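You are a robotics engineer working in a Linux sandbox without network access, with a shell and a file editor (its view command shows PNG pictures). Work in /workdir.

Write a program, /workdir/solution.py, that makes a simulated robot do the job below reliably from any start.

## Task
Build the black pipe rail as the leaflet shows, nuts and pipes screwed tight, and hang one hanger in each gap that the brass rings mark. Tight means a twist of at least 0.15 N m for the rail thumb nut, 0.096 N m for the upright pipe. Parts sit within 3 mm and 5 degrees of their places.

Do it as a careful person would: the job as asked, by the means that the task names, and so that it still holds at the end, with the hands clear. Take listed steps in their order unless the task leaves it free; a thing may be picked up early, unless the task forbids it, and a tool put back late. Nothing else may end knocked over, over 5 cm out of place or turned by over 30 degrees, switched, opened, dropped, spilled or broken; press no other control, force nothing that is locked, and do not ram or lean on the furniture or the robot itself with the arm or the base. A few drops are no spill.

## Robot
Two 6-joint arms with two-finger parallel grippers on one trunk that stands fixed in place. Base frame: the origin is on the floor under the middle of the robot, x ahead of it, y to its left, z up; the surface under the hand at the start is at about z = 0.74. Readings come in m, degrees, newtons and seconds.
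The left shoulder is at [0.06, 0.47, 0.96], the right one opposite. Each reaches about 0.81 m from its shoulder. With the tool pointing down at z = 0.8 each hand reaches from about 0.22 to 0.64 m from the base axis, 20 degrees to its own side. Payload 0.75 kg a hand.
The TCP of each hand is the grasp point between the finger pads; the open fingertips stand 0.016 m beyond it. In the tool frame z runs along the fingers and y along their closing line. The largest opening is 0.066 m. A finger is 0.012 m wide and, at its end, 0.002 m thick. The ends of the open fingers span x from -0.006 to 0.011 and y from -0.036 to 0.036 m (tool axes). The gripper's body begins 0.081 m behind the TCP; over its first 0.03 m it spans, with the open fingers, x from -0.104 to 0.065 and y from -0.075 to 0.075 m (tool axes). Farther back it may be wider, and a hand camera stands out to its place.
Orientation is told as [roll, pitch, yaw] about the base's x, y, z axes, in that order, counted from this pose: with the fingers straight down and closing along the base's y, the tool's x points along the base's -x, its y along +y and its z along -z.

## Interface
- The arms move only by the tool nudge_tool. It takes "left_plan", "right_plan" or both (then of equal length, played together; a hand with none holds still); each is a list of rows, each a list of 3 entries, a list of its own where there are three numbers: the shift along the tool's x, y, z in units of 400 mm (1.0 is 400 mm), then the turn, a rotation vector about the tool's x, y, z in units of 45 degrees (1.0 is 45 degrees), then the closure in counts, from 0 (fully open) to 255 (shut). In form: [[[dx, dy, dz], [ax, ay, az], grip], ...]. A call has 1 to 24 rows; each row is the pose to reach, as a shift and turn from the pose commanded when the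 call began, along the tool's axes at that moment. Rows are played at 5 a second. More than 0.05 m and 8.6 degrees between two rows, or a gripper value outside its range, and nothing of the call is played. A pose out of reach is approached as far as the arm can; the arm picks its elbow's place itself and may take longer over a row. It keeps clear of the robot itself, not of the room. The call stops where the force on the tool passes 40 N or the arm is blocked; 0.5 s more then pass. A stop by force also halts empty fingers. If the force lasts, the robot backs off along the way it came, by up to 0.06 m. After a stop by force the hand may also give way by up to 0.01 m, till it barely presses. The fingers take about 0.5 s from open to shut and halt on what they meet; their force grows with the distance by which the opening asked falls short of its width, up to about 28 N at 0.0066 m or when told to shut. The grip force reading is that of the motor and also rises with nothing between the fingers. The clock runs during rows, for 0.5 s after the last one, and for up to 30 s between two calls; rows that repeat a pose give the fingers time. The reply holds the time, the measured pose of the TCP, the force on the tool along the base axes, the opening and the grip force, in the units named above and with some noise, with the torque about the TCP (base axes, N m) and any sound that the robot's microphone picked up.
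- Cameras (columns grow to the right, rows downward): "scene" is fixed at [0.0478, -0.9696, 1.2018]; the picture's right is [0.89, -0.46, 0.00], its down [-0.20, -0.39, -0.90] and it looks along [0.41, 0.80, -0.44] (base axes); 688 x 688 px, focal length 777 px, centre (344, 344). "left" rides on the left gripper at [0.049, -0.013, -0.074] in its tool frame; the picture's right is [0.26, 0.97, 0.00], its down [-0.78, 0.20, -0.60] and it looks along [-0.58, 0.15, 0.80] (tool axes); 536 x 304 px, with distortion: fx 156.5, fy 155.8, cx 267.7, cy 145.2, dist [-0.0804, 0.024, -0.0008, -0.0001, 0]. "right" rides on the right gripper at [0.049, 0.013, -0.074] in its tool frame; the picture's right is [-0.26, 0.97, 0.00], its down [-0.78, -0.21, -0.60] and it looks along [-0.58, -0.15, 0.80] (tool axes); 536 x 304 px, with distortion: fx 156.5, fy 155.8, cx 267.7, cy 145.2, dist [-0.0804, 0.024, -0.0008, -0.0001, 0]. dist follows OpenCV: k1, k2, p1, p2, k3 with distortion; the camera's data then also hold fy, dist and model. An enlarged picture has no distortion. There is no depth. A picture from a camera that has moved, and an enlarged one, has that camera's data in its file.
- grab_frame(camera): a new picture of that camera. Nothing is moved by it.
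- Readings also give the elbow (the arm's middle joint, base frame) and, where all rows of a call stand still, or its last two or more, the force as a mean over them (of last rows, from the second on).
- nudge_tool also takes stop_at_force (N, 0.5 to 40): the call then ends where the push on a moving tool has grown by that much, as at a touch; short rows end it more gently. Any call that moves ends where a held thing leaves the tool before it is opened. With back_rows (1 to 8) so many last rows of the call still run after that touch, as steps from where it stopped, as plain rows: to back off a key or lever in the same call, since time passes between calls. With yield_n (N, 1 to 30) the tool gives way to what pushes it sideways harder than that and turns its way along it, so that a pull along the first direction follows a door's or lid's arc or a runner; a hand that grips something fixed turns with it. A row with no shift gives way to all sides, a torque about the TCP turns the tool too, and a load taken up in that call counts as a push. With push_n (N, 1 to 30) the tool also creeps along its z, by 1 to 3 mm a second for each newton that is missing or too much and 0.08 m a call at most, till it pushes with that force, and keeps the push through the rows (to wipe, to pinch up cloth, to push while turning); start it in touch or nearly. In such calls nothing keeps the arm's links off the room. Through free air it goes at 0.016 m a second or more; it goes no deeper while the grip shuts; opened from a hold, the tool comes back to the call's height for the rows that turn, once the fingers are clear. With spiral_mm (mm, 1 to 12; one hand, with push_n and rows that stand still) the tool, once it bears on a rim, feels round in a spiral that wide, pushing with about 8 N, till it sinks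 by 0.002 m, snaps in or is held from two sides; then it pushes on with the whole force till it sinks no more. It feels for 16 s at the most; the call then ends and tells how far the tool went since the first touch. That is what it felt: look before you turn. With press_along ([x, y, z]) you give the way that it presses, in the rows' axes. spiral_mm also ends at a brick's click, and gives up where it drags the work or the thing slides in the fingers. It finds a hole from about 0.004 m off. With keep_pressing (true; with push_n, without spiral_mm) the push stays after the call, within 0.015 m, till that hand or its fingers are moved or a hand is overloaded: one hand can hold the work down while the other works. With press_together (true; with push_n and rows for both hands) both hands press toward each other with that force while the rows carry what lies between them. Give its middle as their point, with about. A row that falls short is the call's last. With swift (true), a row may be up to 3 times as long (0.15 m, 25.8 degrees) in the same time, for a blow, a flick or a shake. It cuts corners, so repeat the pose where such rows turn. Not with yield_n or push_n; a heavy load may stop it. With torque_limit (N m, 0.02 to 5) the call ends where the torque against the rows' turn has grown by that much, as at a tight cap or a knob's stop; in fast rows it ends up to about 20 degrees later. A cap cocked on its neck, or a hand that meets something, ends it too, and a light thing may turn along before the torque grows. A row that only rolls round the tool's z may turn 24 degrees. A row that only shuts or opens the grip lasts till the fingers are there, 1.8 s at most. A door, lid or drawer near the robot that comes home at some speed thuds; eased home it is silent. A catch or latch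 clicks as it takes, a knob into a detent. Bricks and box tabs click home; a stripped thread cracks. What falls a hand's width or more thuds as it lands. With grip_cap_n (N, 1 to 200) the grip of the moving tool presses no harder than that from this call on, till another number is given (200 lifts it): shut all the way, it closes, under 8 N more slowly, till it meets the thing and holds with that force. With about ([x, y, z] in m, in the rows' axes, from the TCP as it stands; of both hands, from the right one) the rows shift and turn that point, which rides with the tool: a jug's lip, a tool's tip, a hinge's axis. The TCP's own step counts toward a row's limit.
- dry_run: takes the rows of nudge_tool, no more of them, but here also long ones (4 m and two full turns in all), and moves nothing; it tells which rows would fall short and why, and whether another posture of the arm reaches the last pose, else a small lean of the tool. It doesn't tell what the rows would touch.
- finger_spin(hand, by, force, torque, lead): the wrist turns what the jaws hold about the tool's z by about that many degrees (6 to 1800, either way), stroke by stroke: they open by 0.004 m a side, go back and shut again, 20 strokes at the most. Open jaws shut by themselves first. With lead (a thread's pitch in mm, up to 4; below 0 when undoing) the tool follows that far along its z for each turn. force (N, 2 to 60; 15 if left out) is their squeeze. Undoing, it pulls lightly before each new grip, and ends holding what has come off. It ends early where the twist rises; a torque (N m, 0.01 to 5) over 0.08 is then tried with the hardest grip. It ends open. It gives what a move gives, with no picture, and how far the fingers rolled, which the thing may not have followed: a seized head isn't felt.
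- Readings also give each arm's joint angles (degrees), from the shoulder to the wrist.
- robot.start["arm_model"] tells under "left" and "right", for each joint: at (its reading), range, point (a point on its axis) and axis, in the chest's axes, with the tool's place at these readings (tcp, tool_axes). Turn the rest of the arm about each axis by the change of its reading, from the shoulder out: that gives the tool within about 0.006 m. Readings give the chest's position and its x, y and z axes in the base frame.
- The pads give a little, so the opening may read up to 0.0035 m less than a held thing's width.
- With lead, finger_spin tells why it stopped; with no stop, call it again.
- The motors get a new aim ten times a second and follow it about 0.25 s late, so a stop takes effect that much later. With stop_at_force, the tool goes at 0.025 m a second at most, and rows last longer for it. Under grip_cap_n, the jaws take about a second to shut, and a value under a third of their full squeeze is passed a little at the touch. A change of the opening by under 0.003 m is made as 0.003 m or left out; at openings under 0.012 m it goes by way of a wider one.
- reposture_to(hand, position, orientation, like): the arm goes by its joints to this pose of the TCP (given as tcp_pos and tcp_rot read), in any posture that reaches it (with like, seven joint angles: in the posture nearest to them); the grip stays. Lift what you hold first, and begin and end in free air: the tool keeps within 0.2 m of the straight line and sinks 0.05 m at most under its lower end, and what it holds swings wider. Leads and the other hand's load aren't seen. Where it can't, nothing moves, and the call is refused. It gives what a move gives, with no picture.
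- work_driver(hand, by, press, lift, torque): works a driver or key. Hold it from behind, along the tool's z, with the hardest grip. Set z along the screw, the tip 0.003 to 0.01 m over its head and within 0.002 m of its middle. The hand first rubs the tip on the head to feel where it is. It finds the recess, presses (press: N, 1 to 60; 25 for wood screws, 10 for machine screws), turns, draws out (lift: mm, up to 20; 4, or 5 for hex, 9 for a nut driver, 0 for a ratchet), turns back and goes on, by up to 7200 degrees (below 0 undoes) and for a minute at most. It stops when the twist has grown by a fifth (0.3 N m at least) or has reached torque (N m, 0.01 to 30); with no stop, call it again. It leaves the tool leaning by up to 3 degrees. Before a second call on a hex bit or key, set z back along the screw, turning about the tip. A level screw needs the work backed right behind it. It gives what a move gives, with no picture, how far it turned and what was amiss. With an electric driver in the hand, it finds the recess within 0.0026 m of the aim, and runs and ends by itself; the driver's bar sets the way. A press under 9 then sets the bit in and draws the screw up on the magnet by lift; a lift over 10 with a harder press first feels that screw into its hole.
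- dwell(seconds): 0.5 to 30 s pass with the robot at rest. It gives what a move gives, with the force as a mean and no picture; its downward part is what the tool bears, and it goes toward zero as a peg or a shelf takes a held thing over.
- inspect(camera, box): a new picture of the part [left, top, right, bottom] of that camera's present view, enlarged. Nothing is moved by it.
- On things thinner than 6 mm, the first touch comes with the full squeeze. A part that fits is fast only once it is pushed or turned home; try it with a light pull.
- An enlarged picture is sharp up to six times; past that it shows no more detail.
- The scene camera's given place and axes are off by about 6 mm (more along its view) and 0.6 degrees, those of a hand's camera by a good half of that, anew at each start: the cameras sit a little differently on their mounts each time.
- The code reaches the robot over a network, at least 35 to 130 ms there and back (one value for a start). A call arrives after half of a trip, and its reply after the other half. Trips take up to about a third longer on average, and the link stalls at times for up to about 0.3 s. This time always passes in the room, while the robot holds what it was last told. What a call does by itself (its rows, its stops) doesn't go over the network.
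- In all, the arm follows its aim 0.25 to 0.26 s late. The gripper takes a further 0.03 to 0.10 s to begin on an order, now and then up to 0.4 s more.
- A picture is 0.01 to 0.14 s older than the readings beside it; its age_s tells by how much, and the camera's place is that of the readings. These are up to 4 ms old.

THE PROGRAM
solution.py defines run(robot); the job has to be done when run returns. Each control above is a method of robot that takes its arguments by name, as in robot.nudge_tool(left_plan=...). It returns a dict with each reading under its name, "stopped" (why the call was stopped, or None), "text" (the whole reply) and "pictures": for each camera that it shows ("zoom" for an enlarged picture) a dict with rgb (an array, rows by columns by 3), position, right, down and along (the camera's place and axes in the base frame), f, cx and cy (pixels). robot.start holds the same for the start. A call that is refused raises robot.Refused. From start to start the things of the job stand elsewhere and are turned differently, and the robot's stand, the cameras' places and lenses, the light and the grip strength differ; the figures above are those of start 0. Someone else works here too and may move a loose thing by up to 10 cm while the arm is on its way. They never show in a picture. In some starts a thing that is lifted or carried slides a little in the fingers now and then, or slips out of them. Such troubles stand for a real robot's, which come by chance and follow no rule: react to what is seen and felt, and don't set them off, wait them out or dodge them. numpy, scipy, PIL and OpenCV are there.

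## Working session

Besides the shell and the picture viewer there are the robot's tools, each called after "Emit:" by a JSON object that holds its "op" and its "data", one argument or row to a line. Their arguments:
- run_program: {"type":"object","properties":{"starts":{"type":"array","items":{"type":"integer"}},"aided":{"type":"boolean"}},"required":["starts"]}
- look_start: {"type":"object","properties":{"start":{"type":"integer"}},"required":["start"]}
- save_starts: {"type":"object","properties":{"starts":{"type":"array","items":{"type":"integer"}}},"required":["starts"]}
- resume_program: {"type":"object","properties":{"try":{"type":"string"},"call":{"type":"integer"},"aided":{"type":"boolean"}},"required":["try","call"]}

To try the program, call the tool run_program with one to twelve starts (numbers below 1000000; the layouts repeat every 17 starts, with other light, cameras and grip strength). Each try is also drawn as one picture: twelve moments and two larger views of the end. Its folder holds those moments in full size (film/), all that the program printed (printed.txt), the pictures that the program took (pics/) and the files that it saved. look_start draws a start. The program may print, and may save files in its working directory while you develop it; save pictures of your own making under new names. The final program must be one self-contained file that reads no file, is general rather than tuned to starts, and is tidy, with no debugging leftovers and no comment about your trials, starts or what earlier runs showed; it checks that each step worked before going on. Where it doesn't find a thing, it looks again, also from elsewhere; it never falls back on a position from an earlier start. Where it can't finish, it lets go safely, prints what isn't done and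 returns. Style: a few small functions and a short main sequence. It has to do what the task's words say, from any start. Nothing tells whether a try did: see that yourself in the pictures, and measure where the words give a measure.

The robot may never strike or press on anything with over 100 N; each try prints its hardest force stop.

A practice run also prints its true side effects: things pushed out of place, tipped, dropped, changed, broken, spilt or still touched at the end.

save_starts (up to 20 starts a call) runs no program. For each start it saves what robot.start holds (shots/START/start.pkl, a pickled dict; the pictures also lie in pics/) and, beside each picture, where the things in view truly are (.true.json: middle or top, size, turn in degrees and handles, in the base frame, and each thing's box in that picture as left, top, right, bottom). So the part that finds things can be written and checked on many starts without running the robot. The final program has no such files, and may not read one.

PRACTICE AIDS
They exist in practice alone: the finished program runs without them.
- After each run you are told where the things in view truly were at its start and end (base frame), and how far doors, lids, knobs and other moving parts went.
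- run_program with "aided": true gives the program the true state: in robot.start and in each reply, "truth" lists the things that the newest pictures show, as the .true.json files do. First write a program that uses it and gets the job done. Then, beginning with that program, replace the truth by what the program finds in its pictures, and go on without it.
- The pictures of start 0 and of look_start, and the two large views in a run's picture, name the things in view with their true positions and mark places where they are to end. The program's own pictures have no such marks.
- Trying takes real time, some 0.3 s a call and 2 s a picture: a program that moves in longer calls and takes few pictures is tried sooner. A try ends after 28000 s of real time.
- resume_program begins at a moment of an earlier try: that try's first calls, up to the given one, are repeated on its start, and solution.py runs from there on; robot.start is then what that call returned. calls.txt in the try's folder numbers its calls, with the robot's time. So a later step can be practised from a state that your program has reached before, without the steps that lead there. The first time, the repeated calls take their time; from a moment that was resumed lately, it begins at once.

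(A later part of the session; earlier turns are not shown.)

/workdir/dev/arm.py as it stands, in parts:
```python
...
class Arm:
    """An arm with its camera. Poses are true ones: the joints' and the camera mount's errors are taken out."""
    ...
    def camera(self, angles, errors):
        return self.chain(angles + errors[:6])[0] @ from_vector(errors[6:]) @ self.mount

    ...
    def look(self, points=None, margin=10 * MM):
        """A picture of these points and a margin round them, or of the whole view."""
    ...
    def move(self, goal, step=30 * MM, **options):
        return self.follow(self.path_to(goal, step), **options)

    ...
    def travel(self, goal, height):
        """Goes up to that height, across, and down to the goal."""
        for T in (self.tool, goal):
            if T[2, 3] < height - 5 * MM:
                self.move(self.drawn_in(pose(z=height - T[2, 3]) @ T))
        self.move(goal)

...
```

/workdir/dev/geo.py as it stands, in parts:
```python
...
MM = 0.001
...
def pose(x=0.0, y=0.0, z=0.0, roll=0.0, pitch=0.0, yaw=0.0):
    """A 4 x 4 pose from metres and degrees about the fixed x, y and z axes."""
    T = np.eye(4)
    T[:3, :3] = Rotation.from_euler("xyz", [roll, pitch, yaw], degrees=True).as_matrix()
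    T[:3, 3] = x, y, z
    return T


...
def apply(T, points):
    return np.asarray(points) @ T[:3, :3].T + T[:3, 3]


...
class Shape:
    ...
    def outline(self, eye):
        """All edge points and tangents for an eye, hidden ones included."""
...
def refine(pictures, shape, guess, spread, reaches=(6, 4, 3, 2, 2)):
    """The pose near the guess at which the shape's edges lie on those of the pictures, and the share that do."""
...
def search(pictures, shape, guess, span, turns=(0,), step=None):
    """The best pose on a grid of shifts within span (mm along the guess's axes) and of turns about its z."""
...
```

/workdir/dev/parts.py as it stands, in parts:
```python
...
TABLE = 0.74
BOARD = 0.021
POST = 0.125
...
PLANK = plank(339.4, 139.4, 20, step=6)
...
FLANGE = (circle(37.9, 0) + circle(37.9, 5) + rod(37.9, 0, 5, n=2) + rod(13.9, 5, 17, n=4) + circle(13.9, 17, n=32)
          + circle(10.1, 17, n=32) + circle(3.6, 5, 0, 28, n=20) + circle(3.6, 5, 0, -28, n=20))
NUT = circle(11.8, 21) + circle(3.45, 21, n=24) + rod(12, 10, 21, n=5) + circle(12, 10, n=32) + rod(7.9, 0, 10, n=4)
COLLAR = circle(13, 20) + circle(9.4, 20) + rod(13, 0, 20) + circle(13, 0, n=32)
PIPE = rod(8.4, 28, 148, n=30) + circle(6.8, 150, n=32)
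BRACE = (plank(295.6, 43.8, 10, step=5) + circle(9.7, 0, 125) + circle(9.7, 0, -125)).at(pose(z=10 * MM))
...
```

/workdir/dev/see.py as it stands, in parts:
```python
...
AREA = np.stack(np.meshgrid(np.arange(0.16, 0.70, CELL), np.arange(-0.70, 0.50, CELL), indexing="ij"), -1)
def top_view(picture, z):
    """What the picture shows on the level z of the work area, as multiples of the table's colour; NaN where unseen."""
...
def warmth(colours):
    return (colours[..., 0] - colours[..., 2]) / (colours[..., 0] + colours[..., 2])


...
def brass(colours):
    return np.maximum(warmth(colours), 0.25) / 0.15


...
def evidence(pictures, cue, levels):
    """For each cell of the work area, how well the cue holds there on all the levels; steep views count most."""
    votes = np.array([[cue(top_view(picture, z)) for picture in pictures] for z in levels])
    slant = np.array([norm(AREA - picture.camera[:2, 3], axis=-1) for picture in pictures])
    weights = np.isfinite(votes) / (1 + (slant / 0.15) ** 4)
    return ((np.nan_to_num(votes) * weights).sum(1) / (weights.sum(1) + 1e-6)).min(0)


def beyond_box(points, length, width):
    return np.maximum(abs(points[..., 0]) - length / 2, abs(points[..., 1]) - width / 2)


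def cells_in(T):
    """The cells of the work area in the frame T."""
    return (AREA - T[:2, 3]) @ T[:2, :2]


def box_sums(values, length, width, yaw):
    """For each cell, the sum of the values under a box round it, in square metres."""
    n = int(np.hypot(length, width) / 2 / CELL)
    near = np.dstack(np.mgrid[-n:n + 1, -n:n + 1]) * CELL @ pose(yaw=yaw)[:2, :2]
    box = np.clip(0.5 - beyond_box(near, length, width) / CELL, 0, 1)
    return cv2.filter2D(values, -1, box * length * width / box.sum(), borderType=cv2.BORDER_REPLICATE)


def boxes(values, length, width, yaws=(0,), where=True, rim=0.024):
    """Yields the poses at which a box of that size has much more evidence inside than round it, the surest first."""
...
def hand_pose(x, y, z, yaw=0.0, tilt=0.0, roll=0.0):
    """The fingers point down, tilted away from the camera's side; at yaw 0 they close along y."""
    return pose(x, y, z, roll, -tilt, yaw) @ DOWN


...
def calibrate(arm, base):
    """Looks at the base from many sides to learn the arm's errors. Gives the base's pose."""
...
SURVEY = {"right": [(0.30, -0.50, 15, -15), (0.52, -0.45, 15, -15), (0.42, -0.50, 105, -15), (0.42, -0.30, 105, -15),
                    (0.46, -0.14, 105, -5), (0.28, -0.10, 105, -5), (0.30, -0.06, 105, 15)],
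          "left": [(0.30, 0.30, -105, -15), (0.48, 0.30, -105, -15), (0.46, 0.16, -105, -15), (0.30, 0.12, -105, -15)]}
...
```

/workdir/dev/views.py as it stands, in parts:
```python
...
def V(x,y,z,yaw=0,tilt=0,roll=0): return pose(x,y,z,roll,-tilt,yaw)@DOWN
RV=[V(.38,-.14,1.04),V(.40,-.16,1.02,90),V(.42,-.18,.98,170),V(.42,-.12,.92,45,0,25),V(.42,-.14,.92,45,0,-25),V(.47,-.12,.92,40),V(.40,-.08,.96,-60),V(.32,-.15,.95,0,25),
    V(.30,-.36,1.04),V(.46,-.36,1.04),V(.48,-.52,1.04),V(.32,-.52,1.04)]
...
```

```bash
cd /workdir/dev; cat see.py drag.py
```

```text
from arm import *

# ---------------------------------------------------------------- finding things

SEED=[0]; LAST=[0]
CELL = 2 * MM
AREA = np.stack(np.meshgrid(np.arange(0.16, 0.70, CELL), np.arange(-0.70, 0.50, CELL), indexing="ij"), -1)


def top_view(picture, z):
    """What the picture shows on the level z of the work area, as multiples of the table's colour; NaN where unseen."""
    points = np.dstack([AREA, np.full(AREA.shape[:2], z)])
    colours = cv2.remap(picture.rgb, picture.pixels(points).astype(np.float32), None, cv2.INTER_LINEAR) + 4.0
    seen = picture.shows(points.reshape(-1, 3)).reshape(AREA.shape[:2])
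    green = (colours[..., 1] - colours[..., 0])[seen]
    table = np.median(colours[seen][green >= np.percentile(green, 85)], axis=0)
    return np.where(seen[..., None], colours / table, np.nan)


def warmth(colours):
    return (colours[..., 0] - colours[..., 2]) / (colours[..., 0] + colours[..., 2])


def oak(colours):
    return np.clip((warmth(colours) - 0.21) / 0.05, -1, 1)


def brass(colours):
    return np.maximum(warmth(colours), 0.25) / 0.15


def black(colours):
    return np.clip((0.6 - colours.max(-1)) / 0.15, -1, 1)


def bare(colours):
    return (colours[..., 0] < 1.07 * colours[..., 1]) & (colours[..., 1] > 0.45)


def evidence(pictures, cue, levels):
    """For each cell of the work area, how well the cue holds there on all the levels; steep views count most."""
    votes = np.array([[cue(top_view(picture, z)) for picture in pictures] for z in levels])
    slant = np.array([norm(AREA - picture.camera[:2, 3], axis=-1) for picture in pictures])
    weights = np.isfinite(votes) / (1 + (slant / 0.15) ** 4)
    return ((np.nan_to_num(votes) * weights).sum(1) / (weights.sum(1) + 1e-6)).min(0)


def beyond_box(points, length, width):
    return np.maximum(abs(points[..., 0]) - length / 2, abs(points[..., 1]) - width / 2)


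def cells_in(T):
    """The cells of the work area in the frame T."""
    return (AREA - T[:2, 3]) @ T[:2, :2]


def box_sums(values, length, width, yaw):
    """For each cell, the sum of the values under a box round it, in square metres."""
    n = int(np.hypot(length, width) / 2 / CELL)
    near = np.dstack(np.mgrid[-n:n + 1, -n:n + 1]) * CELL @ pose(yaw=yaw)[:2, :2]
    box = np.clip(0.5 - beyond_box(near, length, width) / CELL, 0, 1)
    return cv2.filter2D(values, -1, box * length * width / box.sum(), borderType=cv2.BORDER_REPLICATE)


def boxes(values, length, width, yaws=(0,), where=True, rim=0.024):
    """Yields the poses at which a box of that size has much more evidence inside than round it, the surest first."""
    table = []
    for yaw in yaws:
        inner, outer = (box_sums(values, length + more, width + more, yaw) for more in (0, rim))
        table.append((inner / (length * width) - (outer - inner) / (rim * (length + width + rim))) * where)
    table = np.array(table)
    while table.max() > 0.6:
        k, i, j = np.unravel_index(table.argmax(), table.shape)
        T = pose(*AREA[i, j], yaw=yaws[k]); LAST[0]=table.max()
        yield T
        table[:, beyond_box(cells_in(T), length, width) < width / 2] = 0


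def spot_base(picture):
    """The base as one picture shows it, or None."""
    for T in boxes(evidence([picture], oak, [TABLE + BOARD]), 0.34, 0.14, range(-90, 90, 5)):
        T, share = refine([picture], PLANK, pose(z=TABLE + BOARD) @ T, (15, 15, 15, 3, 3, 3), (12, 8, 6, 4, 3, 2))
        if share > 0.75:
            return T
    return None


def bare_table(pictures):
    return np.any([bare(top_view(picture, TABLE + 3 * MM)) for picture in pictures], axis=0)


def tabletop(pictures):
    """The cells within the table's outline."""
    green = cv2.morphologyEx(bare_table(pictures).astype(np.uint8), cv2.MORPH_OPEN, np.ones((7, 7)))
    return cv2.fillConvexPoly(green, cv2.convexHull(cv2.findNonZero(green)), 1) > 0


def clutter(pictures, base):
    """1 for each cell where no picture shows the bare table or the base."""
    free = bare_table(pictures) | (beyond_box(cells_in(base), 0.352, 0.152) < 0)
    edge = np.argmax(free[:, abs(AREA[0, :, 1] + 0.15) < 0.15].mean(1) > 0.5)
    free[:edge + 2] = AREA[:edge + 2, :, 0] > max(AREA[edge, 0, 0] - 0.04, 0.2)
    return cv2.morphologyEx(1.0 - free, cv2.MORPH_OPEN, np.ones((5, 5)))


def hand_pose(x, y, z, yaw=0.0, tilt=0.0, roll=0.0):
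    """The fingers point down, tilted away from the camera's side; at yaw 0 they close along y."""
    return pose(x, y, z, roll, -tilt, yaw) @ DOWN


def views_over(arm, base, count):
    """Poses within reach, turned in all sorts of ways, with the camera above the base."""
    random, views = np.random.default_rng(SEED[0]), []
    for k in range(600):
        leaning = len(views) * 2.4
        T = hand_pose(0, 0, 0, random.uniform(-180, 180), 25 * np.cos(leaning) - 10, 28 * np.sin(leaning))
        eye = apply(base, [random.uniform(-0.12, 0.12), 0, random.uniform(0.25, 0.31)])
        T[:3, 3] = eye - (T @ arm.mount)[:3, 3]
        angles = arm.angles_for(T)
        ends = apply(inv(T @ arm.mount) @ base, [(0.15, 0, 0), (-0.15, 0, 0)])
        in_view = (abs(ends[:, 0]) < 1.2 * ends[:, 2]) & (abs(ends[:, 1] / ends[:, 2] + 0.45) < 0.4)
        if angles is not None and angles[2] > 25 and abs(angles[3]) < 60 and T[0, 3] < 0.54 and T[2, 3] > 0.93 and in_view.any():
            views.append((angles[5], T))
        if len(views) == count:
            break
    return [T for _, T in sorted(views, key=lambda view: view[0])]


def sight_base(arm):
    """Close pictures of the base's ends, each with the base's pose as the camera has it."""
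    T = spot_base(arm.look())
    if T is None:
        return []
    ends = [apply(T, [(x * end, y, 0) for x in (0.07, 0.17) for y in (-0.07, 0.07)]) for end in (1, -1)]
    pictures = [arm.look(end) for end in ends]
    T, share = refine(pictures, BASE, T, (8, 8, 8, 3, 3, 2), (10, 6, 4, 3, 2))
    return [(picture, inv(picture.camera) @ T) for picture in pictures if share > 0.6]


def sight_fingers(arm):
    """A picture of the open fingers, their edges, and the tool's pose as the camera has it."""
    tips = join(finger(side, arm.gap)[0] for side in (1, -1))
    picture = arm.look(apply(arm.tool, [(0, 0.04, 0.02), (0, -0.04, 0.02), (0, 0, -0.02)]))
    picture.screen = Shape()
    T, share = refine([picture], tips, search([picture], tips, arm.tool, (12, 12, 12), step=0.8), (2, 2, 2, 0.3, 0.3, 0.3))
    arm.errors[6:9] += to_vector(inv(T) @ arm.tool)[:3]
    return picture, tips, inv(picture.camera) @ T


def fit_errors(arm, fingers, sightings, base):
    """Sets the arm's errors so that all pictures agree. Gives the base's pose."""
    pictures = [fingers[0]] + [picture for picture, _ in sightings]
    shapes = [fingers[1]] + [BASE] * len(sightings)
    poses = [fingers[0].camera @ fingers[2]] + [picture.camera @ T for picture, T in sightings]
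    poses[1:] = [T @ pose(yaw=180 * (T[:2, 0] @ base[:2, 0] < 0)) for T in poses[1:]]

    def place(x):
        for picture in pictures:
            picture.camera = arm.camera(picture.angles, x[:12])
        return [arm.chain(fingers[0].angles + x[:6])[0]] + [base @ pose(*x[12:15], yaw=x[15])] * len(sightings)

    x = np.zeros(16)
    for reaches in ((300, 30, 8), (6,), (4,), (3,)):
        pairs = [match(*triple, reaches[-1]) for triple in zip(pictures, shapes, poses)]
        weights = np.concatenate([pair[3] for pair in pairs])

        def misses(x):
            return np.concatenate([((picture.pixels(apply(T, points)) - uv) * n).sum(1)
                                   for picture, T, (points, uv, n, _) in zip(pictures, place(x), pairs)])
        for reach in reaches:
            x, cov = adjust(misses, weights, x, np.r_[ERROR_SPREAD, 0.03, 0.03, 1 * MM, 3], reach)
        poses = place(x)
    arm.errors = x[:12]
    e=x[:12].copy(); e[6:]*=np.repeat([1e3,1/DEG],3); print('cal',len(sightings),np.percentile(abs(misses(x))[weights>.5],[50,75,90]).round(2),e.round(2))
    return poses[1]


def calibrate(arm, base):
    """Looks at the base from many sides to learn the arm's errors. Gives the base's pose."""
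    sightings, fingers = [], None
    for view in views_over(arm, base, 8):
        arm.move(view)
        fingers = fingers or sight_fingers(arm)
        sightings += sight_base(arm)
    if len(sightings) < 10:
        raise Trouble("the base is not seen well")
    return fit_errors(arm, fingers, sightings, pose(*base[:2, 3], TABLE + BOARD, yaw=yaw_of(base)))


SURVEY = {"right": [(0.30, -0.50, 15, -15), (0.52, -0.45, 15, -15), (0.42, -0.50, 105, -15), (0.42, -0.30, 105, -15),
                    (0.46, -0.14, 105, -5), (0.28, -0.10, 105, -5), (0.30, -0.06, 105, 15)],
          "left": [(0.30, 0.30, -105, -15), (0.48, 0.30, -105, -15), (0.46, 0.16, -105, -15), (0.30, 0.12, -105, -15)]}


def survey(arm):
    """Pictures from high up of all that the arm can reach."""
    pictures = []
    for x, y, yaw, tilt in SURVEY[arm.side]:
        arm.travel(hand_pose(x, y, 1.02, yaw, tilt), 1.02)
        pictures.append(arm.look())
    return pictures


def find_base(arm, guess):
    """Looks for the base from above, first where it was; its x axis points away from the robot."""
    for x, y, yaw in [(*guess[:2, 3], (yaw_of(guess) + 145) % 180 - 40), (0.38, -0.14, 0), (0.42, -0.16, 105), (0.4, -0.3, 105)]:
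        arm.travel(arm.drawn_in(hand_pose(x, y, 1.02, yaw, -5)), 1.02)
        T = spot_base(arm.look())
        if T is not None:
            T = pose(*T[:2, 3], guess[2, 3], yaw=(yaw_of(T) + 90) % 180 - 90)
            return refine([arm.look(apply(T, PLANK.edges[:, 0]))], BASE, T, (8, 8, 0.5, 0.05, 0.05, 3), (12, 8, 6, 4, 3, 2))[0]
    raise Trouble("the base is not to be seen")
from see import *

# ---------------------------------------------------------------- sliding the base to where both arms reach it

STUDS = np.array([(x, y, 0) for x in (-POST, POST) for y in (-STUD, STUD)])


def turned(vectors, yaw):
    c, s = np.cos(yaw * DEG), np.sin(yaw * DEG)
    return np.stack([vectors[..., 0] * c - vectors[..., 1] * s, vectors[..., 0] * s + vectors[..., 1] * c], -1)


def overreach(places, right, left):
    """By how many metres the arms would have to overreach with the base at these places: rows of x, y and yaw."""
    yaw = (places[:, 2] + 90) % 180 - 90

    def point(*offset):
        return places[:, :2] + turned(np.array(offset), yaw)
    over = [norm(point(x, 0) - right.pivots[0, :2], axis=1) - 0.54 for x in (POST, -POST)]
    over += [norm(point(x, 0.213) - left.pivots[0, :2], axis=1) - 0.55 for x in (0.081, -0.081)]
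    return np.maximum(over + [0.26 - point(-POST, 0)[:, 0], (abs(yaw - 10) - 15) * 0.003], 0).sum(0)


def trailed(places, studs, pulls):
    """Where the base comes to lie when these studs are moved by the pulls."""
    lever = turned(STUDS[studs], places[:, 2])
    swing = lever[:, 0] * pulls[:, 1] - lever[:, 1] * pulls[:, 0]
    yaw = places[:, 2] + swing / (0.145 ** 2 + POST ** 2 + STUD ** 2) / DEG
    return np.c_[places[:, :2] + lever + pulls - turned(STUDS[studs], yaw), yaw]


def plan_slide(obstacles, base, right, left):
    """Pulls, each a stud and its shift, that bring the base within reach of both arms and brush few things on the way."""
    brushed = np.array([box_sums(obstacles, 0.34, 0.14, yaw) + 0.1 * box_sums(obstacles, 0.37, 0.17, yaw)
                        for yaw in range(0, 180, 4)], np.float32)

    def toll(places):
        i, j = np.clip((places[:, :2] - AREA[0, 0]) / CELL + 0.5, 0, np.array(obstacles.shape) - 1).astype(int).T
        return 1 + 3e4 * brushed[np.round(places[:, 2] / 4).astype(int) % 45, i, j]
    moves = np.array([(stud, *turned(np.array([0.016, 0]), way)) for stud in range(4) for way in range(0, 360, 30)])
    places, spent, plans = np.array([[*base[:2, 3], yaw_of(base)]]), np.zeros(1), np.zeros((1, 0), int)
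    best = (np.inf, [])
    for _ in range(40):
        total = spent + 2e4 * overreach(places, right, left) + 5 * toll(places)
        best = min(best, (total.min(), list(plans[total.argmin()])))
        kept = np.argsort(total)[:2500]
        before, move = np.repeat(kept, len(moves)), np.tile(np.arange(len(moves)), len(kept))
        studs = moves[move, 0].astype(int)
        places = trailed(places[before], studs, moves[move, 1:])
        stretch = norm(places[:, :2] + turned(STUDS[studs], places[:, 2]) - right.pivots[0, :2], axis=1)
        last = moves[plans[before, -1]] if plans.size else moves[move] - (1, 0, 0)
        change = np.where(last[:, 0] == studs, 100 * norm(last - moves[move], axis=1), 25)
        spent = spent[before] + toll(places) + change + 1e4 * (stretch > 0.655)
        order = np.argsort(spent)
        cells = np.round(np.c_[places / (0.008, 0.008, 4), studs][order]) @ (1, 1e3, 1e6, 1e9)
        kept = order[np.unique(cells, return_index=True)[1]]
        places, spent, plans = places[kept], spent[kept], np.c_[plans[before[kept]], move[kept]]
    return moves[best[1]]


def pull_stud(arm, start, shifts):
    """Takes the stud that stands at start and moves it by the shifts."""
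    points = start + np.cumsum(np.pad(shifts, ((1, 0), (0, 1))), axis=0)
    stretch = norm(points[:, :2] - arm.pivots[0, :2], axis=1).max()
    tilt = np.arcsin(np.clip((stretch - 0.53) / 0.21, 0, 0.6)) / DEG
    holds = [hand_pose(x, y, z + 13 * MM, arm.heading(start), tilt) @ pose(-3 * MM, 0, -10 * MM) for x, y, z in points]
    arm.grip(0.04)
    arm.travel(pose(z=0.04) @ holds[0], 0.96)
    arm.arrive(holds[0], (2, 2, 3))
    if 3 * MM < arm.grip(0) < 8 * MM:
        print('stop',arm.follow([arm.angles_for(hold, arm.angles) for hold in holds[1:]]),arm.miss(holds[-1]),arm.reply['right_force'],tilt)
    arm.grip(0.04)
    arm.move(arm.drawn_in(pose(z=0.04) @ arm.tool))
    arm.grip(OPEN)
```

```bash
cd /workdir/dev; cat exp.py data.py dbg.py rec.py views.py t15.py t16.py t18.py t19.py v8.py; cat ../solution.py
```

```text
"""dev helpers for aided experiments"""
from arm import *
from dbg import draw, sheet, U, pickle, fit_dims
from rec import Rec
import traceback
ERR={0:[-0.1,-0.01,0.15,0.04,0.39,-0.93,0.82,1.7,4.65,-0.07,0.54,0],4:[-0.43,0.41,-0.22,-0.3,1.4,-0.29,0.34,1.83,-3.7,0.15,-0.11,0],13:[1.74,0.49,-0.43,-4.36,0.04,3.27,-2.98,-1.5,-1.64,0.18,0.13,0]}
def start_no():
    import os; return int(os.getcwd().split('start')[-1].split('_')[0])
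def known(a):
    e=np.array(ERR[start_no()],float); e[6:]/=U; a.errors=e
def truth(r,n): return [pose(*t['centre'][:2],t['foot_top_z'][0],yaw=t['yaw']) for t in r['truth'] if t['name']==n]
def wrap(f):
    def run(robot):
        robot=Rec(robot)
        try: f(robot)
        except Exception: traceback.print_exc()
        robot.save()
    return run
def shot(pic,items,name):
    cv2.imwrite(f'dbg_{name}.png',draw(pic,items,name,sc=1)[...,::-1])
def find(a,shape,guess,span=8,turns=(0,),spread=(5,5,3,.5,.5,3),name=None,pts=None):
    p=a.look(apply(guess,shape.edges[:,0]) if pts is None else pts,span*MM)
    T=search([p],shape,guess,(span,span,0),turns); T,s=refine([p],shape,T,spread)
    print('find',name,to_vector(inv(guess)@T)*U,'%.2f'%s)
    if name: shot(p,[(shape,T)],name)
    return T
def upright(T): return pose(*T[:3,3],yaw=yaw_of(T))
def say(a,t=""): print(t,(a.tool[:3,3]*1e3).round(1),"F",a.reply[a.side+"_force"],"M",a.reply[a.side+"_moment"],"gap",a.gap,a.reply["stopped"],[l for l in a.reply["text"].split("\n") if not l.startswith(("left","right","chest","time","stopped"))] or "")
def scene(robot,P,size):
    z=robot.start['pictures']['scene']; d=P-z['position']; Z=d@z['along']; x,y=z['cx']+z['f']*(d@z['right'])/Z,z['cy']+z['f']*(d@z['down'])/Z; h=z['f']*size/2/Z
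    robot.inspect(camera='scene',box=[int(max(x-h,0)),int(max(y-h,0)),int(min(x+h,688)),int(min(y+h,688))])
def hold(z,yaw=0,x=-0.0025): return pose(z=z*MM,yaw=yaw)@DOWN@pose(x,0,-0.016)
def pick(a,shape,T,G,gap,name,turns=(0,)):
    a.grip(gap); a.move(pose(z=0.1)@T@G); a.move(pose(z=0.035)@T@G)
    T=upright(find(a,shape,T,name=name,turns=turns,spread=(5,5,2,.3,.3,3)))
    a.arrive(T@G,(1,1,1)); print('miss',a.miss(T@G)); a.grip(0); say(a,'grip')
    H=inv(a.tool)@T; a.move(pose(z=0.05)@a.tool,10*MM)
    return inhand(a,shape,H,name+'h')
def inhand(a,shape,H,name):
    T=a.tool@H; p=a.look(apply(T,shape.edges[:,0]),4*MM); T,s=refine([p],shape,a.tool@H,(2,2,1,2,2,2)); shot(p,[(shape,T)],name)
    print('inhand',to_vector(inv(a.tool@H)@T)*U,'%.2f'%s); return inv(a.tool)@T
def show_plan(O,path,name='plan'):
    from see import AREA,CELL
    im=np.repeat(255-120*O[...,None],3,2).astype(np.uint8).copy()
    for k,T in enumerate(path):
        c=(apply(T,[(.17,.07,0),(-.17,.07,0),(-.17,-.07,0),(.17,-.07,0)])[:,:2]-AREA[0,0])/CELL
        if k%3==0 or k==len(path)-1: cv2.polylines(im,[c[:,::-1].astype(np.int32)],True,(255,0,0) if k==len(path)-1 else (0,0,255) if k==0 else (0,180,0),1)
    im=im[::-1,::-1][:,160:480].copy()
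    if name: cv2.imwrite(f'dbg_{name}.png',im[...,::-1])
    return im
from exp import *
import glob, lay
def load(s,log=None):
    L=pickle.load(open(log or glob.glob(f'/workdir/runs/01[67]_start{s}/log.pkl')[0],'rb'))
    class R: start=L[0][2]
    A={k:Arm(R,k) for k in('left','right')}; P={}
    for n,kw,r,tag in L[1:]:
        if n=='inspect' and kw['camera'] in A:
            a=A[kw['camera']]
            class Fake:
                def inspect(self,**k): return r
            a.robot=Fake(); P[tag]=a.look()
        elif 'left_tcp_pos' in r:
            for a in A.values(): a.note(r)
    return A,P
def things(s,name): return [t for t in lay.things(s%17) if t['name']==name]
def true_pose(t,z=None): return pose(*t['centre'][:2],t['foot_top_z'][0] if z is None else z,yaw=t['yaw'])
from geo import *
import pickle
np.set_printoptions(precision=2,suppress=True,linewidth=170)
U=np.repeat([1e3,1/DEG],3)
def tool(r,side='right'): return pose(*r[side+'_tcp_pos'],*r[side+'_tcp_rot'])@DOWN
def campose(p):
    T=np.eye(4); T[:3,:3]=Rotation.from_matrix(np.array([p['right'],p['down'],p['along']]).T).as_matrix(); T[:3,3]=p['position']; return T
def draw(pic,items,text='',sc=1.5,gamma=0.7):
    im=cv2.resize((255*(pic.rgb/255.)**gamma).astype(np.uint8),None,fx=sc,fy=sc,interpolation=cv2.INTER_CUBIC)
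    for k,(shape,T) in enumerate(items):
        P,_=pic.edges(shape,T)
        for u,v in pic.pixels(apply(T,P)): cv2.circle(im,(int(((u+.5)*sc-.5)*16),int(((v+.5)*sc-.5)*16)),14,[(255,0,0),(0,90,255),(255,0,255)][k%3],-1,cv2.LINE_AA,4)
    cv2.putText(im,text,(3,14),0,0.5,(255,0,255),1); return im
def sheet(ims,cols=2,name='a'):
    H=max(i.shape[0] for i in ims); W=max(i.shape[1] for i in ims); M=np.zeros((H*((len(ims)+cols-1)//cols),W*cols,3),np.uint8)
    for k,i in enumerate(ims): M[k//cols*H:k//cols*H+i.shape[0],k%cols*W:k%cols*W+i.shape[1]]=i
    cv2.imwrite(f'/workdir/tmp/{name}.png',M[...,::-1])
def fit_dims(make,d0,items,sd=1.0,reaches=(8,6,4,3,2,2),spread=(5,5,5,3,3,3)):
    """items: list of ([pictures],T). make(dims)->Shape with a fixed number of points"""
    d0=np.array(d0,float); nd=len(d0); x=np.zeros(nd+6*len(items))
    sp=np.r_[np.broadcast_to(sd,nd),np.tile(np.array(spread)/U,len(items))]
    for reach in reaches:
        S=make(d0+x[:nd]); pairs=[]
        for k,(pics,T0) in enumerate(items):
            T=T0@from_vector(x[nd+6*k:nd+6*k+6])
            for p in pics:
                eye=apply(inv(T),p.camera[:3,3]); P,t=S.outline(eye); seen=p.shows(apply(T,P))&~S.hides(P,eye)
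                if not seen.any(): continue
                W=apply(T,P[seen]); uv=p.pixels(W); n=p.normals(W,t[seen]@T[:3,:3].T); o,w=p.nearest_edges(uv,n,reach)
                pairs.append((k,p,eye,seen,uv+o[:,None]*n,n,w))
        cache={}
        def misses(x):
            key=x[:nd].tobytes()
            if key not in cache: cache[key]=make(d0+x[:nd])
            S=cache[key]
            return np.concatenate([((p.pixels(apply(items[k][1]@from_vector(x[nd+6*k:nd+6*k+6]),S.outline(eye)[0][seen]))-uv)*n).sum(1) for k,p,eye,seen,uv,n,w in pairs])
        x,cov=adjust(misses,np.concatenate([p[-1] for p in pairs]),x,sp,reach)
    print('dims',d0+x[:nd],'+-',np.sqrt(np.diag(cov))[:nd],'med %.2f'%np.median(abs(misses(x))))
    return make(d0+x[:nd]),[T@from_vector(x[nd+6*k:nd+6*k+6]) for k,(p,T) in enumerate(items)]
"""dev helper: wraps the robot, keeps a log of all calls (no pixels) in log.pkl"""
import pickle, numpy as np
class Rec:
    def __init__(s,robot):
        s._r=robot; s.log=[]; s.start=robot.start; s.Refused=robot.Refused; s.tag=None
        s._add('start',{},robot.start)
    def _add(s,name,kw,r):
        e={k:v for k,v in r.items() if k!='pictures'}
        e['pictures']={c:dict(p) for c,p in r.get('pictures',{}).items()}
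        s.log.append((name,kw,e,s.tag))
    def __getattr__(s,name):
        f=getattr(s._r,name)
        def g(**kw):
            r=f(**kw); s._add(name,kw,r); return r
        return g
    def save(s): pickle.dump(s.log,open('log.pkl','wb'))
from exp import *
def V(x,y,z,yaw=0,tilt=0,roll=0): return pose(x,y,z,roll,-tilt,yaw)@DOWN
RV=[V(.38,-.14,1.04),V(.40,-.16,1.02,90),V(.42,-.18,.98,170),V(.42,-.12,.92,45,0,25),V(.42,-.14,.92,45,0,-25),V(.47,-.12,.92,40),V(.40,-.08,.96,-60),V(.32,-.15,.95,0,25),
    V(.30,-.36,1.04),V(.46,-.36,1.04),V(.48,-.52,1.04),V(.32,-.52,1.04)]
LV=[V(.30,.22,1.04),V(.46,.22,1.04),V(.42,.16,1.02,-90),V(.38,.04,1.0,-90,20),V(.36,.04,.98,-10,0,-25),V(.42,.02,.96,-150,10,20),V(.30,.06,.96,-70,45),V(.46,.06,.94,-95,45)]
if __name__=='__main__':
    class R: start=pickle.load(open('/workdir/shots/4/start.pkl','rb'))
    for s,vs in (('right',RV),('left',LV)):
        a=Arm(R,s)
        for v in vs:
            p=a.path_to(v); Ts=[a.tool]+[a.chain(q)[0] for q in p]; d=np.array([to_vector(inv(x)@y)*U for x,y in zip(Ts,Ts[1:])])
            print(p[-1],len(p),norm(d[:,:3],axis=1).max().round(),norm(d[:,3:],axis=1).max().round(1)); a.angles=p[-1]
from data import *
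from see import *
def views(s,ks=(0,8,9,10,11),side='right'):
    A,P=load(s); a=A[side]; a.errors,B=pickle.load(open(f'/workdir/tmp/cal{s}.pkl','rb')); out=[]
    for k in ks:
        p=P[side,k]; p.camera=a.camera(p.angles,a.errors); p.screen=join(finger(sd,.066)[1] for sd in (1,-1)).at(inv(from_vector(a.errors[6:])@a.mount)); out.append(p)
    return a,B,out
if __name__=='__main__':
  import warnings; warnings.simplefilter('ignore')
  ims=[]
  for s in (100,106,108,116):
    a,B,V=views(s); C=np.array([top_view(p,.755) for p in V])[:,:,:400]
    M=np.nanmedian(C,0); W=np.nanmean(warmth(C),0); G=np.nanmean(C[...,1]/C[...,0],0)
    g=lambda v:np.repeat(np.clip(np.nan_to_num(v),0,255)[...,None],3,2).astype(np.uint8)[::-1,::-1].copy()
    ims+=[np.clip(np.nan_to_num(M),0,255).astype(np.uint8)[::-1,::-1].copy(),g(W*300+40),g((G-.9)*700)]
  sheet(ims,3)
from data import *
from drag import *
import time,sys
def survey_data(run):
    L=pickle.load(open(run+'/log.pkl','rb'))
    class R: start=L[0][2]
    a,l=Arm(R,'right'),Arm(R,'left'); a.errors,B=pickle.load(open(run+'/cal.pkl','rb'))[:2]; V=[]
    for n,kw,r,tag in L[1:]:
        if n=='inspect' and tag=='survey':
            class Fake:
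                def inspect(self,**k): return r
            a.robot=Fake(); V.append(a.look())
        elif 'left_tcp_pos' in r: a.note(r)
    return a,l,B,V
def sim(B,plan):
    P=[np.array([[*B[:2,3],yaw_of(B)]])]
    for m in plan: P.append(trailed(P[-1],m[:1].astype(int),m[None,1:]))
    return [pose(*p[0,:2],.761,yaw=p[0,2]) for p in P],P[-1]
if __name__=='__main__':
  ims=[]
  for run in sys.argv[1:]:
    a,l,B,V=survey_data(run); t=time.time()
    O=clutter(V,B); plan=plan_slide(O,B,a,l); path,E=sim(B,plan)
    im=show_plan(O,path,None); cv2.putText(im,run[-3:],(3,14),0,.5,(255,0,255)); ims.append(im)
    print(run[-3:],''.join(str(int(m[0])) for m in plan),E,'awk %.3f'%overreach(E,a,l)[0],'%.1fs'%(time.time()-t))
  sheet(ims,4)
from t15 import *
from drag import *
from t16 import survey_data
import sys
def rep(s,V,B):
    print(s); W=tabletop(V)&(norm(AREA-(.06,-.47),axis=-1)<.62); off=beyond_box(cells_in(B),.34,.14)>0
    for name,cue,lv,size,yaws in (('brass',brass,[.755],(.02,.02),(0,)),('flange',black,[.749],(.066,.066),(0,)),('pipe',black,[.79,.83,.87],(.014,.014),(0,)),('brace',oak,[.768],(.296,.044),range(-90,90,5))):
        print('  ',name,' '.join('(%d,%d)%.2f'%(T[0,3]*1e3,T[1,3]*1e3,LAST[0]) for T in boxes(evidence(V,cue,lv),*size,yaws,W&(off|(name!='brace')))))
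for run in sorted(glob.glob('../runs/019_*')): d=survey_data(run); rep(run,d[3],d[2])
for s in (102,104,106,108,116): d=views(s); rep(s,d[2],d[1])
from t16 import *
a,l,B,V=survey_data(sys.argv[1]); ims=[]
for p in V: ims.append(np.clip(np.nan_to_num(top_view(p,.755))*140,0,255).astype(np.uint8)[::-1,::-1][:,170:].copy())
g=lambda v:np.repeat(np.clip(np.nan_to_num(v),0,255)[...,None],3,2).astype(np.uint8)[::-1,::-1][:,170:].copy()
ims+=[g(evidence(V,brass,[.755])*50),g(evidence(V,black,[.79,.83,.87])*127+127)]
sheet(ims,3)
from v7 import *
def rail(d):
    h,r,ring,pitch,bead,b0,b1,sr,sh,er=d
    X=pose(0,0,h*MM,pitch=90)
    tube=rod(r,-b0,b0,n=50)+join(circle(ring,pitch*k+e,n=24)+rod(ring,pitch*k-1,pitch*k+1,n=1) for k in range(-2,3) for e in(-1,1))+join(rod(bead,*sorted((s*b0,s*b1)),n=3)+circle(bead,s*b0,n=32)+circle(bead,s*b1,n=32)+rod(er,*sorted((s*b1,s*117)),n=5) for s in(1,-1))
    return tube.at(X)+join(rod(sr,0,sh,x,n=5)+circle(sr,0,x,n=32)+circle(sr,sh,x,n=32)+rod(er,sh,h-8,x,n=2) for x in(125,-125))
go(rail,[28,8.4,10.3,31.5,13,98,104,13.8,14,11.4],[95,99,-3,-1],pose(0.43,0.327,0.744,yaw=-2),span=(12,12,6),turns=(-2,0,2),spread=(5,5,5,1,1,2),sd=2.)
def hanger(d):
    c,ri,ro,tip,nx,nz,n2,sx,sz,ez,iz,bar,a0=d
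    arc=lambda r,A:[(r*np.cos(a*DEG),c+r*np.sin(a*DEG)) for a in A]
    A=np.linspace(a0,tip,17)
    outer=[(-75,0),(75,0),(75,ez),(sx,sz),(5,nz),(nx,n2-3.5)]+arc(ro,A)+arc(ri,A[::-1])+[(-nx,n2),(-5,nz),(-sx,sz),(-75,ez),(-75,0)]
    inner=[(-68,bar),(68,bar),(68,ez-1),(0,iz),(-68,ez-1),(-68,bar)]
    N=lambda a,b:1 if norm(np.subtract(a,b))<5.9 else 3 if norm(np.subtract(a,b))<30 else 15
    if not hasattr(hanger,'n'): hanger.n=[[N(a,b) for a,b in zip(p,p[1:])] for p in(outer,inner)]
    return join(line((a[0],2.5,a[1]),(b[0],2.5,b[1]),step=norm(np.subtract(a,b))/n) for p,ns in zip((outer,inner),hanger.n) for a,b,n in zip(p,p[1:],ns))
go(hanger,[87,12.5,18,185,3.2,49,63.5,69,21,13,41,5,-38],[103,107,-5],pose(0.301,0.214,0.744,yaw=88),span=(12,8,8),turns=(-2,0,2),spread=(5,5,5,2,2,2),sd=[1]*3+[5]+[1.5]*8+[5])
sheet([ims[k] for k in (0,1,3,4,5,6)],3)
import sys; sys.path.insert(0,'/workdir/dev')
from views import *
from drag import *
@wrap
def run(robot):
    l,a=Arm(robot,'left'),Arm(robot,'right')
    l.move(V(.3,.3,1.05))
    a.move(RV[0]); B=spot_base(a.look())
    B=calibrate(a,B)
    pickle.dump((a.errors,B),open('cal.pkl','wb'))
    robot.tag='survey'; S=survey(a); robot.tag=None
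    O=clutter(S,B); path=plan_slide(O,B,a,l); show_plan(O,path); E=path[-1]
    print(len(path),E[:2,3],round(yaw_of(E)),'awk %.3f'%awkwardness(E[0,3],E[1,3],yaw_of(E),a,l))
    slide_base(a,B,path)
    a.move(hand_pose(*E[:2,3],1.0,105,-10)); B=spot_base(a.look()); print(B[:3,3],yaw_of(B))
```

View /workdir/start0/pics/000_scene.png

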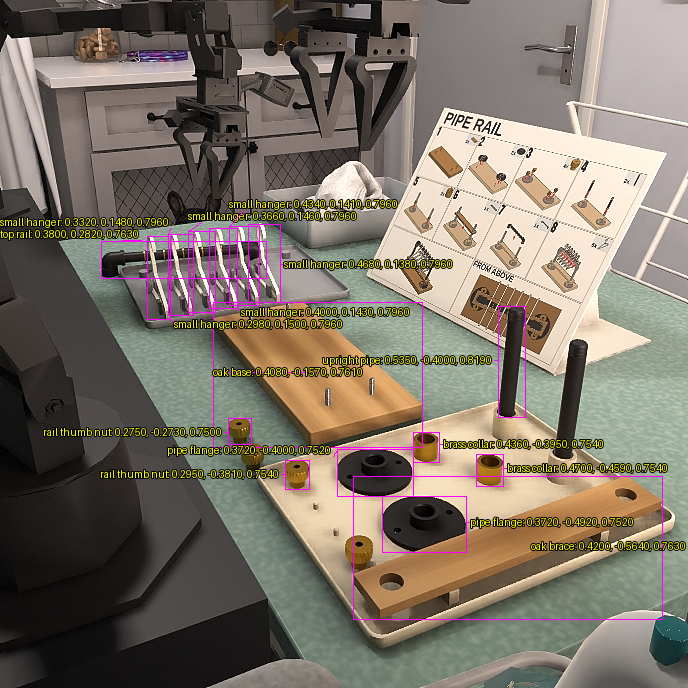

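```bash
cd /workdir; ls runs/015_start0 runs/015_start0/pics | head -40; cat runs/015_start0/solution.py 2>/dev/null; tail -45 runs/015_start0/printed.txt | cut -c1-170
```

```text
runs/015_start0:
calls.txt
dbg_b.png
dbg_f.png
dbg_fh.png
dbg_fp.png
dbg_n.png
dbg_nh.png
dbg_s0.png
dbg_s1.png
dbg_s2.png
dbg_s3.png
dbg_s4.png
dbg_s5.png
film
film.png
log.pkl
pics
printed.txt
solution.py

runs/015_start0/pics:
000_left.json
000_left.png
000_right.json
000_right.png
000_scene.json
000_scene.png
003_zoom.json
003_zoom.png
008_zoom.json
008_zoom.png
019_zoom.json
019_zoom.png
037_zoom.json
037_zoom.png
038_zoom.json
038_zoom.png
045_zoom.json
045_zoom.png
import sys; sys.path.insert(0,'/workdir/dev')
from exp import *
@wrap
def run(robot):
    a=Arm(robot,'right'); known(a); a.errors[8]-=0*MM
    robot.reposture_to(hand='left',position=[0.3,0.3,1.05],orientation=[0,0,0])
    B=truth(robot.start,'oak base')[0]@pose(z=0.02)
    F=truth(robot.start,'pipe flange')[0]; N=truth(robot.start,'rail thumb nut')[0]
    a.move(pose(0.41,-0.24,0.85,yaw=20)@DOWN)
    B=upright(find(a,BASE,B,name='b',pts=apply(B,[(0.17,0.07,0),(0.08,-0.07,0)]),spread=(5,5,1,.3,.3,2)))
    H=pick(a,FLANGE,F,hold(7,90),0.05,'f')
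    S=B@pose(POST,0,0,yaw=180); at=lambda:(to_vector(inv(S)@a.tool@H)*U).round(1)
    a.move(pose(z=0.05)@a.tool); a.move(S@pose(z=0.07)@inv(H))
    a.arrive(S@pose(z=0.024)@inv(H)); print('at',at(),a.count)
    for z in (6,8,8,3): a.step((0,0,-z*MM)); print('at',at(),a.reply['right_force'])
    a.grip(0.045); a.move(pose(z=0.06)@a.tool,10*MM)
    Fp=find(a,FLANGE,S,name='fp',span=3)
    B=upright(find(a,BASE,B,name='b',pts=apply(B,[(0.17,0.07,0),(0.08,-0.07,0)]),spread=(5,5,1,.3,.3,2)))
    N=pose(*N[:3,3]); H=pick(a,NUT,N,hold(14.5,0,-0.001),0.04,'n')
    S=B@pose(POST,STUD); S=pose(*S[:3,3],yaw=30)
    a.move(pose(z=0.05)@a.tool); a.move(S@pose(z=0.06)@inv(H))
    a.arrive(S@pose(z=0.024)@inv(H)); print('at',at(),a.count)
    for z in (4,3,3,3,3,3):
        z0=at()[2]; a.step((0,0,-z*MM)); print('at',at(),a.reply['right_force'])
        if z0-at()[2]<1: break
    a.grip(0.036); N=a.tool@H
    for k in range(6):
        a.move(pose(z=0.02)@a.tool); a.roll(-120-a.angles[5])
        p=a.look(apply(N,NUT.edges[:,0]),4*MM); N=search([p],NUT,N,(2,2,3)); N,s=refine([p],NUT,N,(1,1,2,1,1,.1)); shot(p,[(NUT,N)],'s%d'%k); print('nut',to_vector(inv(S)@N)*U,'%.2f'%s)
        G=pose(*N[:3,3],yaw=yaw_of(a.tool@DOWN))@hold(14.5,0,0); a.arrive(G); a.grip(0); say(a,'grip'); a.step((0,0,-1*MM))
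        for i in range(3):
            st=a.roll(80,torque_limit=0.15); say(a,'roll %.0f'%a.angles[5])
            if st: break
        a.grip(0.036)
        if st: break
at [0.5 0.2 3.5 0.1 0.1 0.1] [1.5, 0.0, 2.1]
at [0.2 0.4 1.5 0.1 0.1 0.1] [-1.7, -3.4, 6.3]
find fp [ 1.06  0.26  1.75 -0.05 -0.04  0.01] 0.72
find b [-0.25 -0.09  0.33  0.02 -0.03 -0.03] 0.85
find n [-0.35 -1.08 -3.5   0.02  0.03 -0.  ] 0.81
miss [0.69 0.41 0.54] 10
grip [ 295.5 -382.2  769.9] F [0.2, -0.9, 4.4] M [0.05, -0.11, -0.06] gap 0.0228 None 
inhand [-0.08 -0.61  0.39  0.17 -0.16  0.  ] 0.81
at [ 0.2  0.2 23.6  0.   0.1  0.1] 16
at [ 0.1 -0.7 19.9  0.   0.2  0. ] [0.4, 0.5, 2.4]
at [ 0.5 -0.8 17.1 -0.1 -0.   0. ] [1.2, 1.1, 2.8]
at [ 0.6 -0.9 14.3 -0.1 -0.1  0. ] [1.6, 0.2, 3.3]
at [ 0.1 -0.8 11.2 -0.1 -0.   0. ] [1.2, 0.4, 2.6]
at [ 0.5 -1.2  9.9 -0.1 -0.   0. ] [-1.9, 0.2, 7.6]
at [ 0.6 -1.3  9.9 -0.1 -0.   0. ] [-1.7, -1.2, 12.7]
nut [-0.75  1.02 10.24 -0.22 -0.15  0.11] 0.84
grip [ 430.  -282.6  800.4] F [-0.8, -0.1, 3.3] M [-0.11, -0.04, -0.01] gap 0.0228 None 
roll -40 [ 431.4 -282.2  800.2] F [-2.7, -1.3, 4.2] M [0.11, 0.08, 0.07] gap 0.0228 None 
roll 40 [ 432.3 -283.7  799.7] F [3.4, 1.6, 5.5] M [-0.16, 0.16, 0.12] gap 0.0228 None 
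roll 120 [ 431.1 -284.7  799.4] F [-1.1, -1.4, 6.3] M [0.01, 0.01, 0.11] gap 0.0228 None 
nut [-0.97  1.61  9.15  0.12 -0.03  0.11] 0.85
grip [ 429.3 -282.   798.5] F [2.5, 1.3, 6.7] M [-0.07, 0.21, 0.09] gap 0.0228 None 
roll -40 [ 431.1 -281.7  798.3] F [-3.3, -1.5, 1.1] M [0.14, -0.24, 0.09] gap 0.0228 None 
roll 41 [ 432.  -284.1  798. ] F [-1.3, -0.5, 2.4] M [0.16, -0.16, 0.08] gap 0.0228 None 
roll 120 [ 430.  -285.5  797.7] F [-3.9, -3.2, 4.5] M [0.02, -0.24, 0.15] gap 0.0228 None 
nut [-1.77  1.78  8.64  0.38 -0.05  0.11] 0.85
grip [ 429.6 -282.8  798. ] F [2.3, 1.4, 5.3] M [0.0, 0.13, 0.1] gap 0.0228 None 
roll -40 [ 430.5 -282.6  797.8] F [1.6, 1.5, 3.9] M [-0.04, 0.21, 0.11] gap 0.0228 None 
roll 40 [ 431.1 -283.7  797.6] F [4.4, 1.0, 2.9] M [-0.12, 0.15, 0.08] gap 0.0228 None 
roll 120 [ 429.9 -284.5  797.3] F [-1.9, -1.8, 4.8] M [0.02, -0.14, 0.14] gap 0.0228 None 
nut [-1.92  1.95  7.84  0.32 -0.05  0.11] 0.85
grip [ 427.9 -282.3  797. ] F [1.9, 0.3, 4.5] M [-0.03, 0.14, 0.06] gap 0.0228 None 
roll -39 [ 429.7 -281.6  796.8] F [1.6, -0.6, 2.0] M [0.11, 0.06, 0.07] gap 0.0228 None 
roll 40 [ 430.6 -284.6  796.7] F [1.7, 0.5, 2.8] M [-0.01, 0.02, 0.07] gap 0.0228 None 
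roll 120 [ 428.  -286.7  796.4] F [-3.0, -5.0, 7.3] M [0.01, -0.2, 0.17] gap 0.0228 None 
nut [-3.99  2.19  6.91  0.37 -0.03  0.11] 0.85
grip [ 427.4 -282.8  797.7] F [1.5, 1.1, 5.7] M [-0.12, 0.09, 0.01] gap 0.0228 None 
roll -40 [ 428.8 -282.6  797.5] F [-2.8, -0.7, 2.4] M [0.11, -0.09, 0.09] gap 0.0228 None 
roll 40 [ 429.6 -284.   797.3] F [3.5, 0.4, 5.0] M [-0.11, 0.1, 0.06] gap 0.0228 None 
roll 120 [ 428.5 -285.1  797. ] F [-2.7, -0.8, 4.2] M [0.04, -0.19, 0.12] gap 0.0228 None 
nut [-3.23  2.59  6.48  0.26 -0.12  0.11] 0.86
grip [ 426.9 -282.3  796.6] F [0.9, 0.9, 5.1] M [-0.1, 0.04, -0.01] gap 0.0226 None 
roll -39 [ 429.1 -281.8  796.3] F [0.6, -0.4, 4.4] M [0.0, 0.21, 0.1] gap 0.0224 None 
roll 40 [ 429.9 -283.8  796.1] F [1.4, -0.4, 1.0] M [-0.02, -0.25, 0.12] gap 0.0224 None 
roll 121 [ 428.4 -285.   795.6] F [-0.5, -0.8, 6.6] M [-0.02, -0.04, 0.13] gap 0.0224 None 
```

```bash
cd /workdir/dev; cp see.py see_old.py; python - <<'E'
s=open('see.py').read()
a=s.index('def brass(colours)'); b=s.index('def black')
s=s[:a]+'''def brass(colours):
    return np.maximum(warmth(colours) - 0.25, 0) / 0.15


'''+s[b:]
a=s.index('def evidence('); b=s.index('def beyond_box')
s=s[:a]+'''Part = namedtuple("Part", "name shape cue floor heights size yaws")
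FULL = range(-90, 90, 5)
BOARD_PART = Part("base", PLANK, oak, TABLE + BOARD, [0], (0.34, 0.14), FULL)
PARTS = {part.name: part for part in [
    Part("nut", NUT, brass, TRAY, [0.013], (0.02, 0.02), [0]),
    Part("collar", COLLAR, brass, TRAY, [0.013], (0.02, 0.02), [0]),
    Part("flange", FLANGE, black, TRAY, [0.005], (0.066, 0.066), [0]),
    Part("pipe", PIPE, black, TRAY, [0.035, 0.09, 0.145], (0.014, 0.014), [0]),
    Part("brace", BRACE, oak, TRAY + 0.014, [0.01], (0.296, 0.044), FULL)]}


'''+s[b:]
a=s.index('def boxes('); b=s.index('def bare_table')
s=s[:a]+'''def standout(values, length, width, yaw, rim=0.024):
    """For each cell, by how much the values under a box exceed those round the box."""
    inner, outer = (box_sums(values, length + more, width + more, yaw) for more in (0, rim))
    return inner / (length * width) - (outer - inner) / (rim * (length + width + rim))


def spots(picture, part, where=True):
    """Yields the rough poses at which the part's colour stands out, the surest first."""
    levels = [np.nan_to_num(part.cue(top_view(picture, part.floor + height))) for height in part.heights]
    table = np.array([np.min([standout(level, *part.size, yaw) for level in levels], axis=0) for yaw in part.yaws]) * where
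    while table.max() > 0.6:
        k, i, j = np.unravel_index(table.argmax(), table.shape)
        T = pose(*AREA[i, j], part.floor, yaw=part.yaws[k]); LAST[0]=table.max()
        yield T
        table[:, beyond_box(cells_in(T), *part.size) < part.size[1] / 2] = 0


def spot_base(picture):
    """The base as one picture shows it, or None."""
    for T in spots(picture, BOARD_PART):
        T, share = refine([picture], PLANK, T, (15, 15, 15, 3, 3, 3), (12, 8, 6, 4, 3, 2))
        if share > 0.75:
            return T
    return None


'''+s[b:]
a=s.index('def survey(arm)'); b=s.index('def find_base')
s=s[:a]+'''def sight(arm, part, guess, span=12):
    """Takes a close picture of the part near the guess. Gives its pose, the share of its edges found, and the picture."""
    picture = arm.look(apply(guess, part.shape.outline(np.array([0, 0, 1.0]))[0]), (span + 3) * MM)
    return (*fit(picture, part, guess, span), picture)


def fit(picture, part, guess, span):
    turns = {"flange": range(-90, 90, 6), "brace": (-2, 0, 2)}.get(part.name, (0,))
    T = search([picture], part.shape, guess, (span, span, 0), turns)
    return refine([picture], part.shape, T, (5, 5, 5, 3, 3, 4))


def survey(arm, base):
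    """Looks at all that the arm can reach. Gives the pictures and the loose parts, each as its name and pose."""
    pictures, things = [], []
    for x, y, yaw, tilt in SURVEY[arm.side]:
        arm.travel(hand_pose(x, y, 1.02, yaw, tilt), 1.02)
        pictures.append(arm.look())
        where = (norm(AREA - pictures[-1].camera[:2, 3], axis=-1) < 0.25) & (norm(AREA - arm.pivots[0, :2], axis=-1) < 0.62)
        for name in ("brace", "flange", "pipe", "nut"):
            for guess in spots(pictures[-1], PARTS[name], where):
                v=LAST[0]; arm.robot.tag=(name,guess,v)
                if name=='brace' and beyond_box(apply(inv(base),guess[:3,3]),.34,.14)<0: continue
                T, share, picture = sight(arm, PARTS[name], guess); arm.robot.tag=None
                print(len(pictures),name,(T[:3,3]*1e3).round(),'%.2f %.2f'%(v,share),'%.2f'%fit(picture,PARTS['collar'],guess,12)[1] if name=='nut' else '')
    return pictures, things


'''+s[b:]
s=s.replace('from arm import *','from collections import namedtuple\nfrom arm import *')
open('see.py','w').write(s)
s=open('parts.py').read()
s=s.replace('BOARD = 0.021','TRAY = 0.744\nBOARD = 0.021')
open('parts.py','w').write(s)
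E
cat > ../solution.py <<'E'
import sys; sys.path.insert(0,'/workdir/dev')
from views import *
from drag import *
import time
@wrap
def run(robot):
    l,a=Arm(robot,'left'),Arm(robot,'right')
    l.move(V(.3,.3,1.05))
    a.move(RV[0]); B=spot_base(a.look())
    B=calibrate(a,B)
    pickle.dump((a.errors,B),open('cal.pkl','wb'))
    t=time.process_time()
    import io,contextlib
    with open('survey.txt','w') as f, contextlib.redirect_stdout(f): survey(a,B)
    print(time.process_time()-t)
E
python -c "import see"
```

```text
(no output)
```

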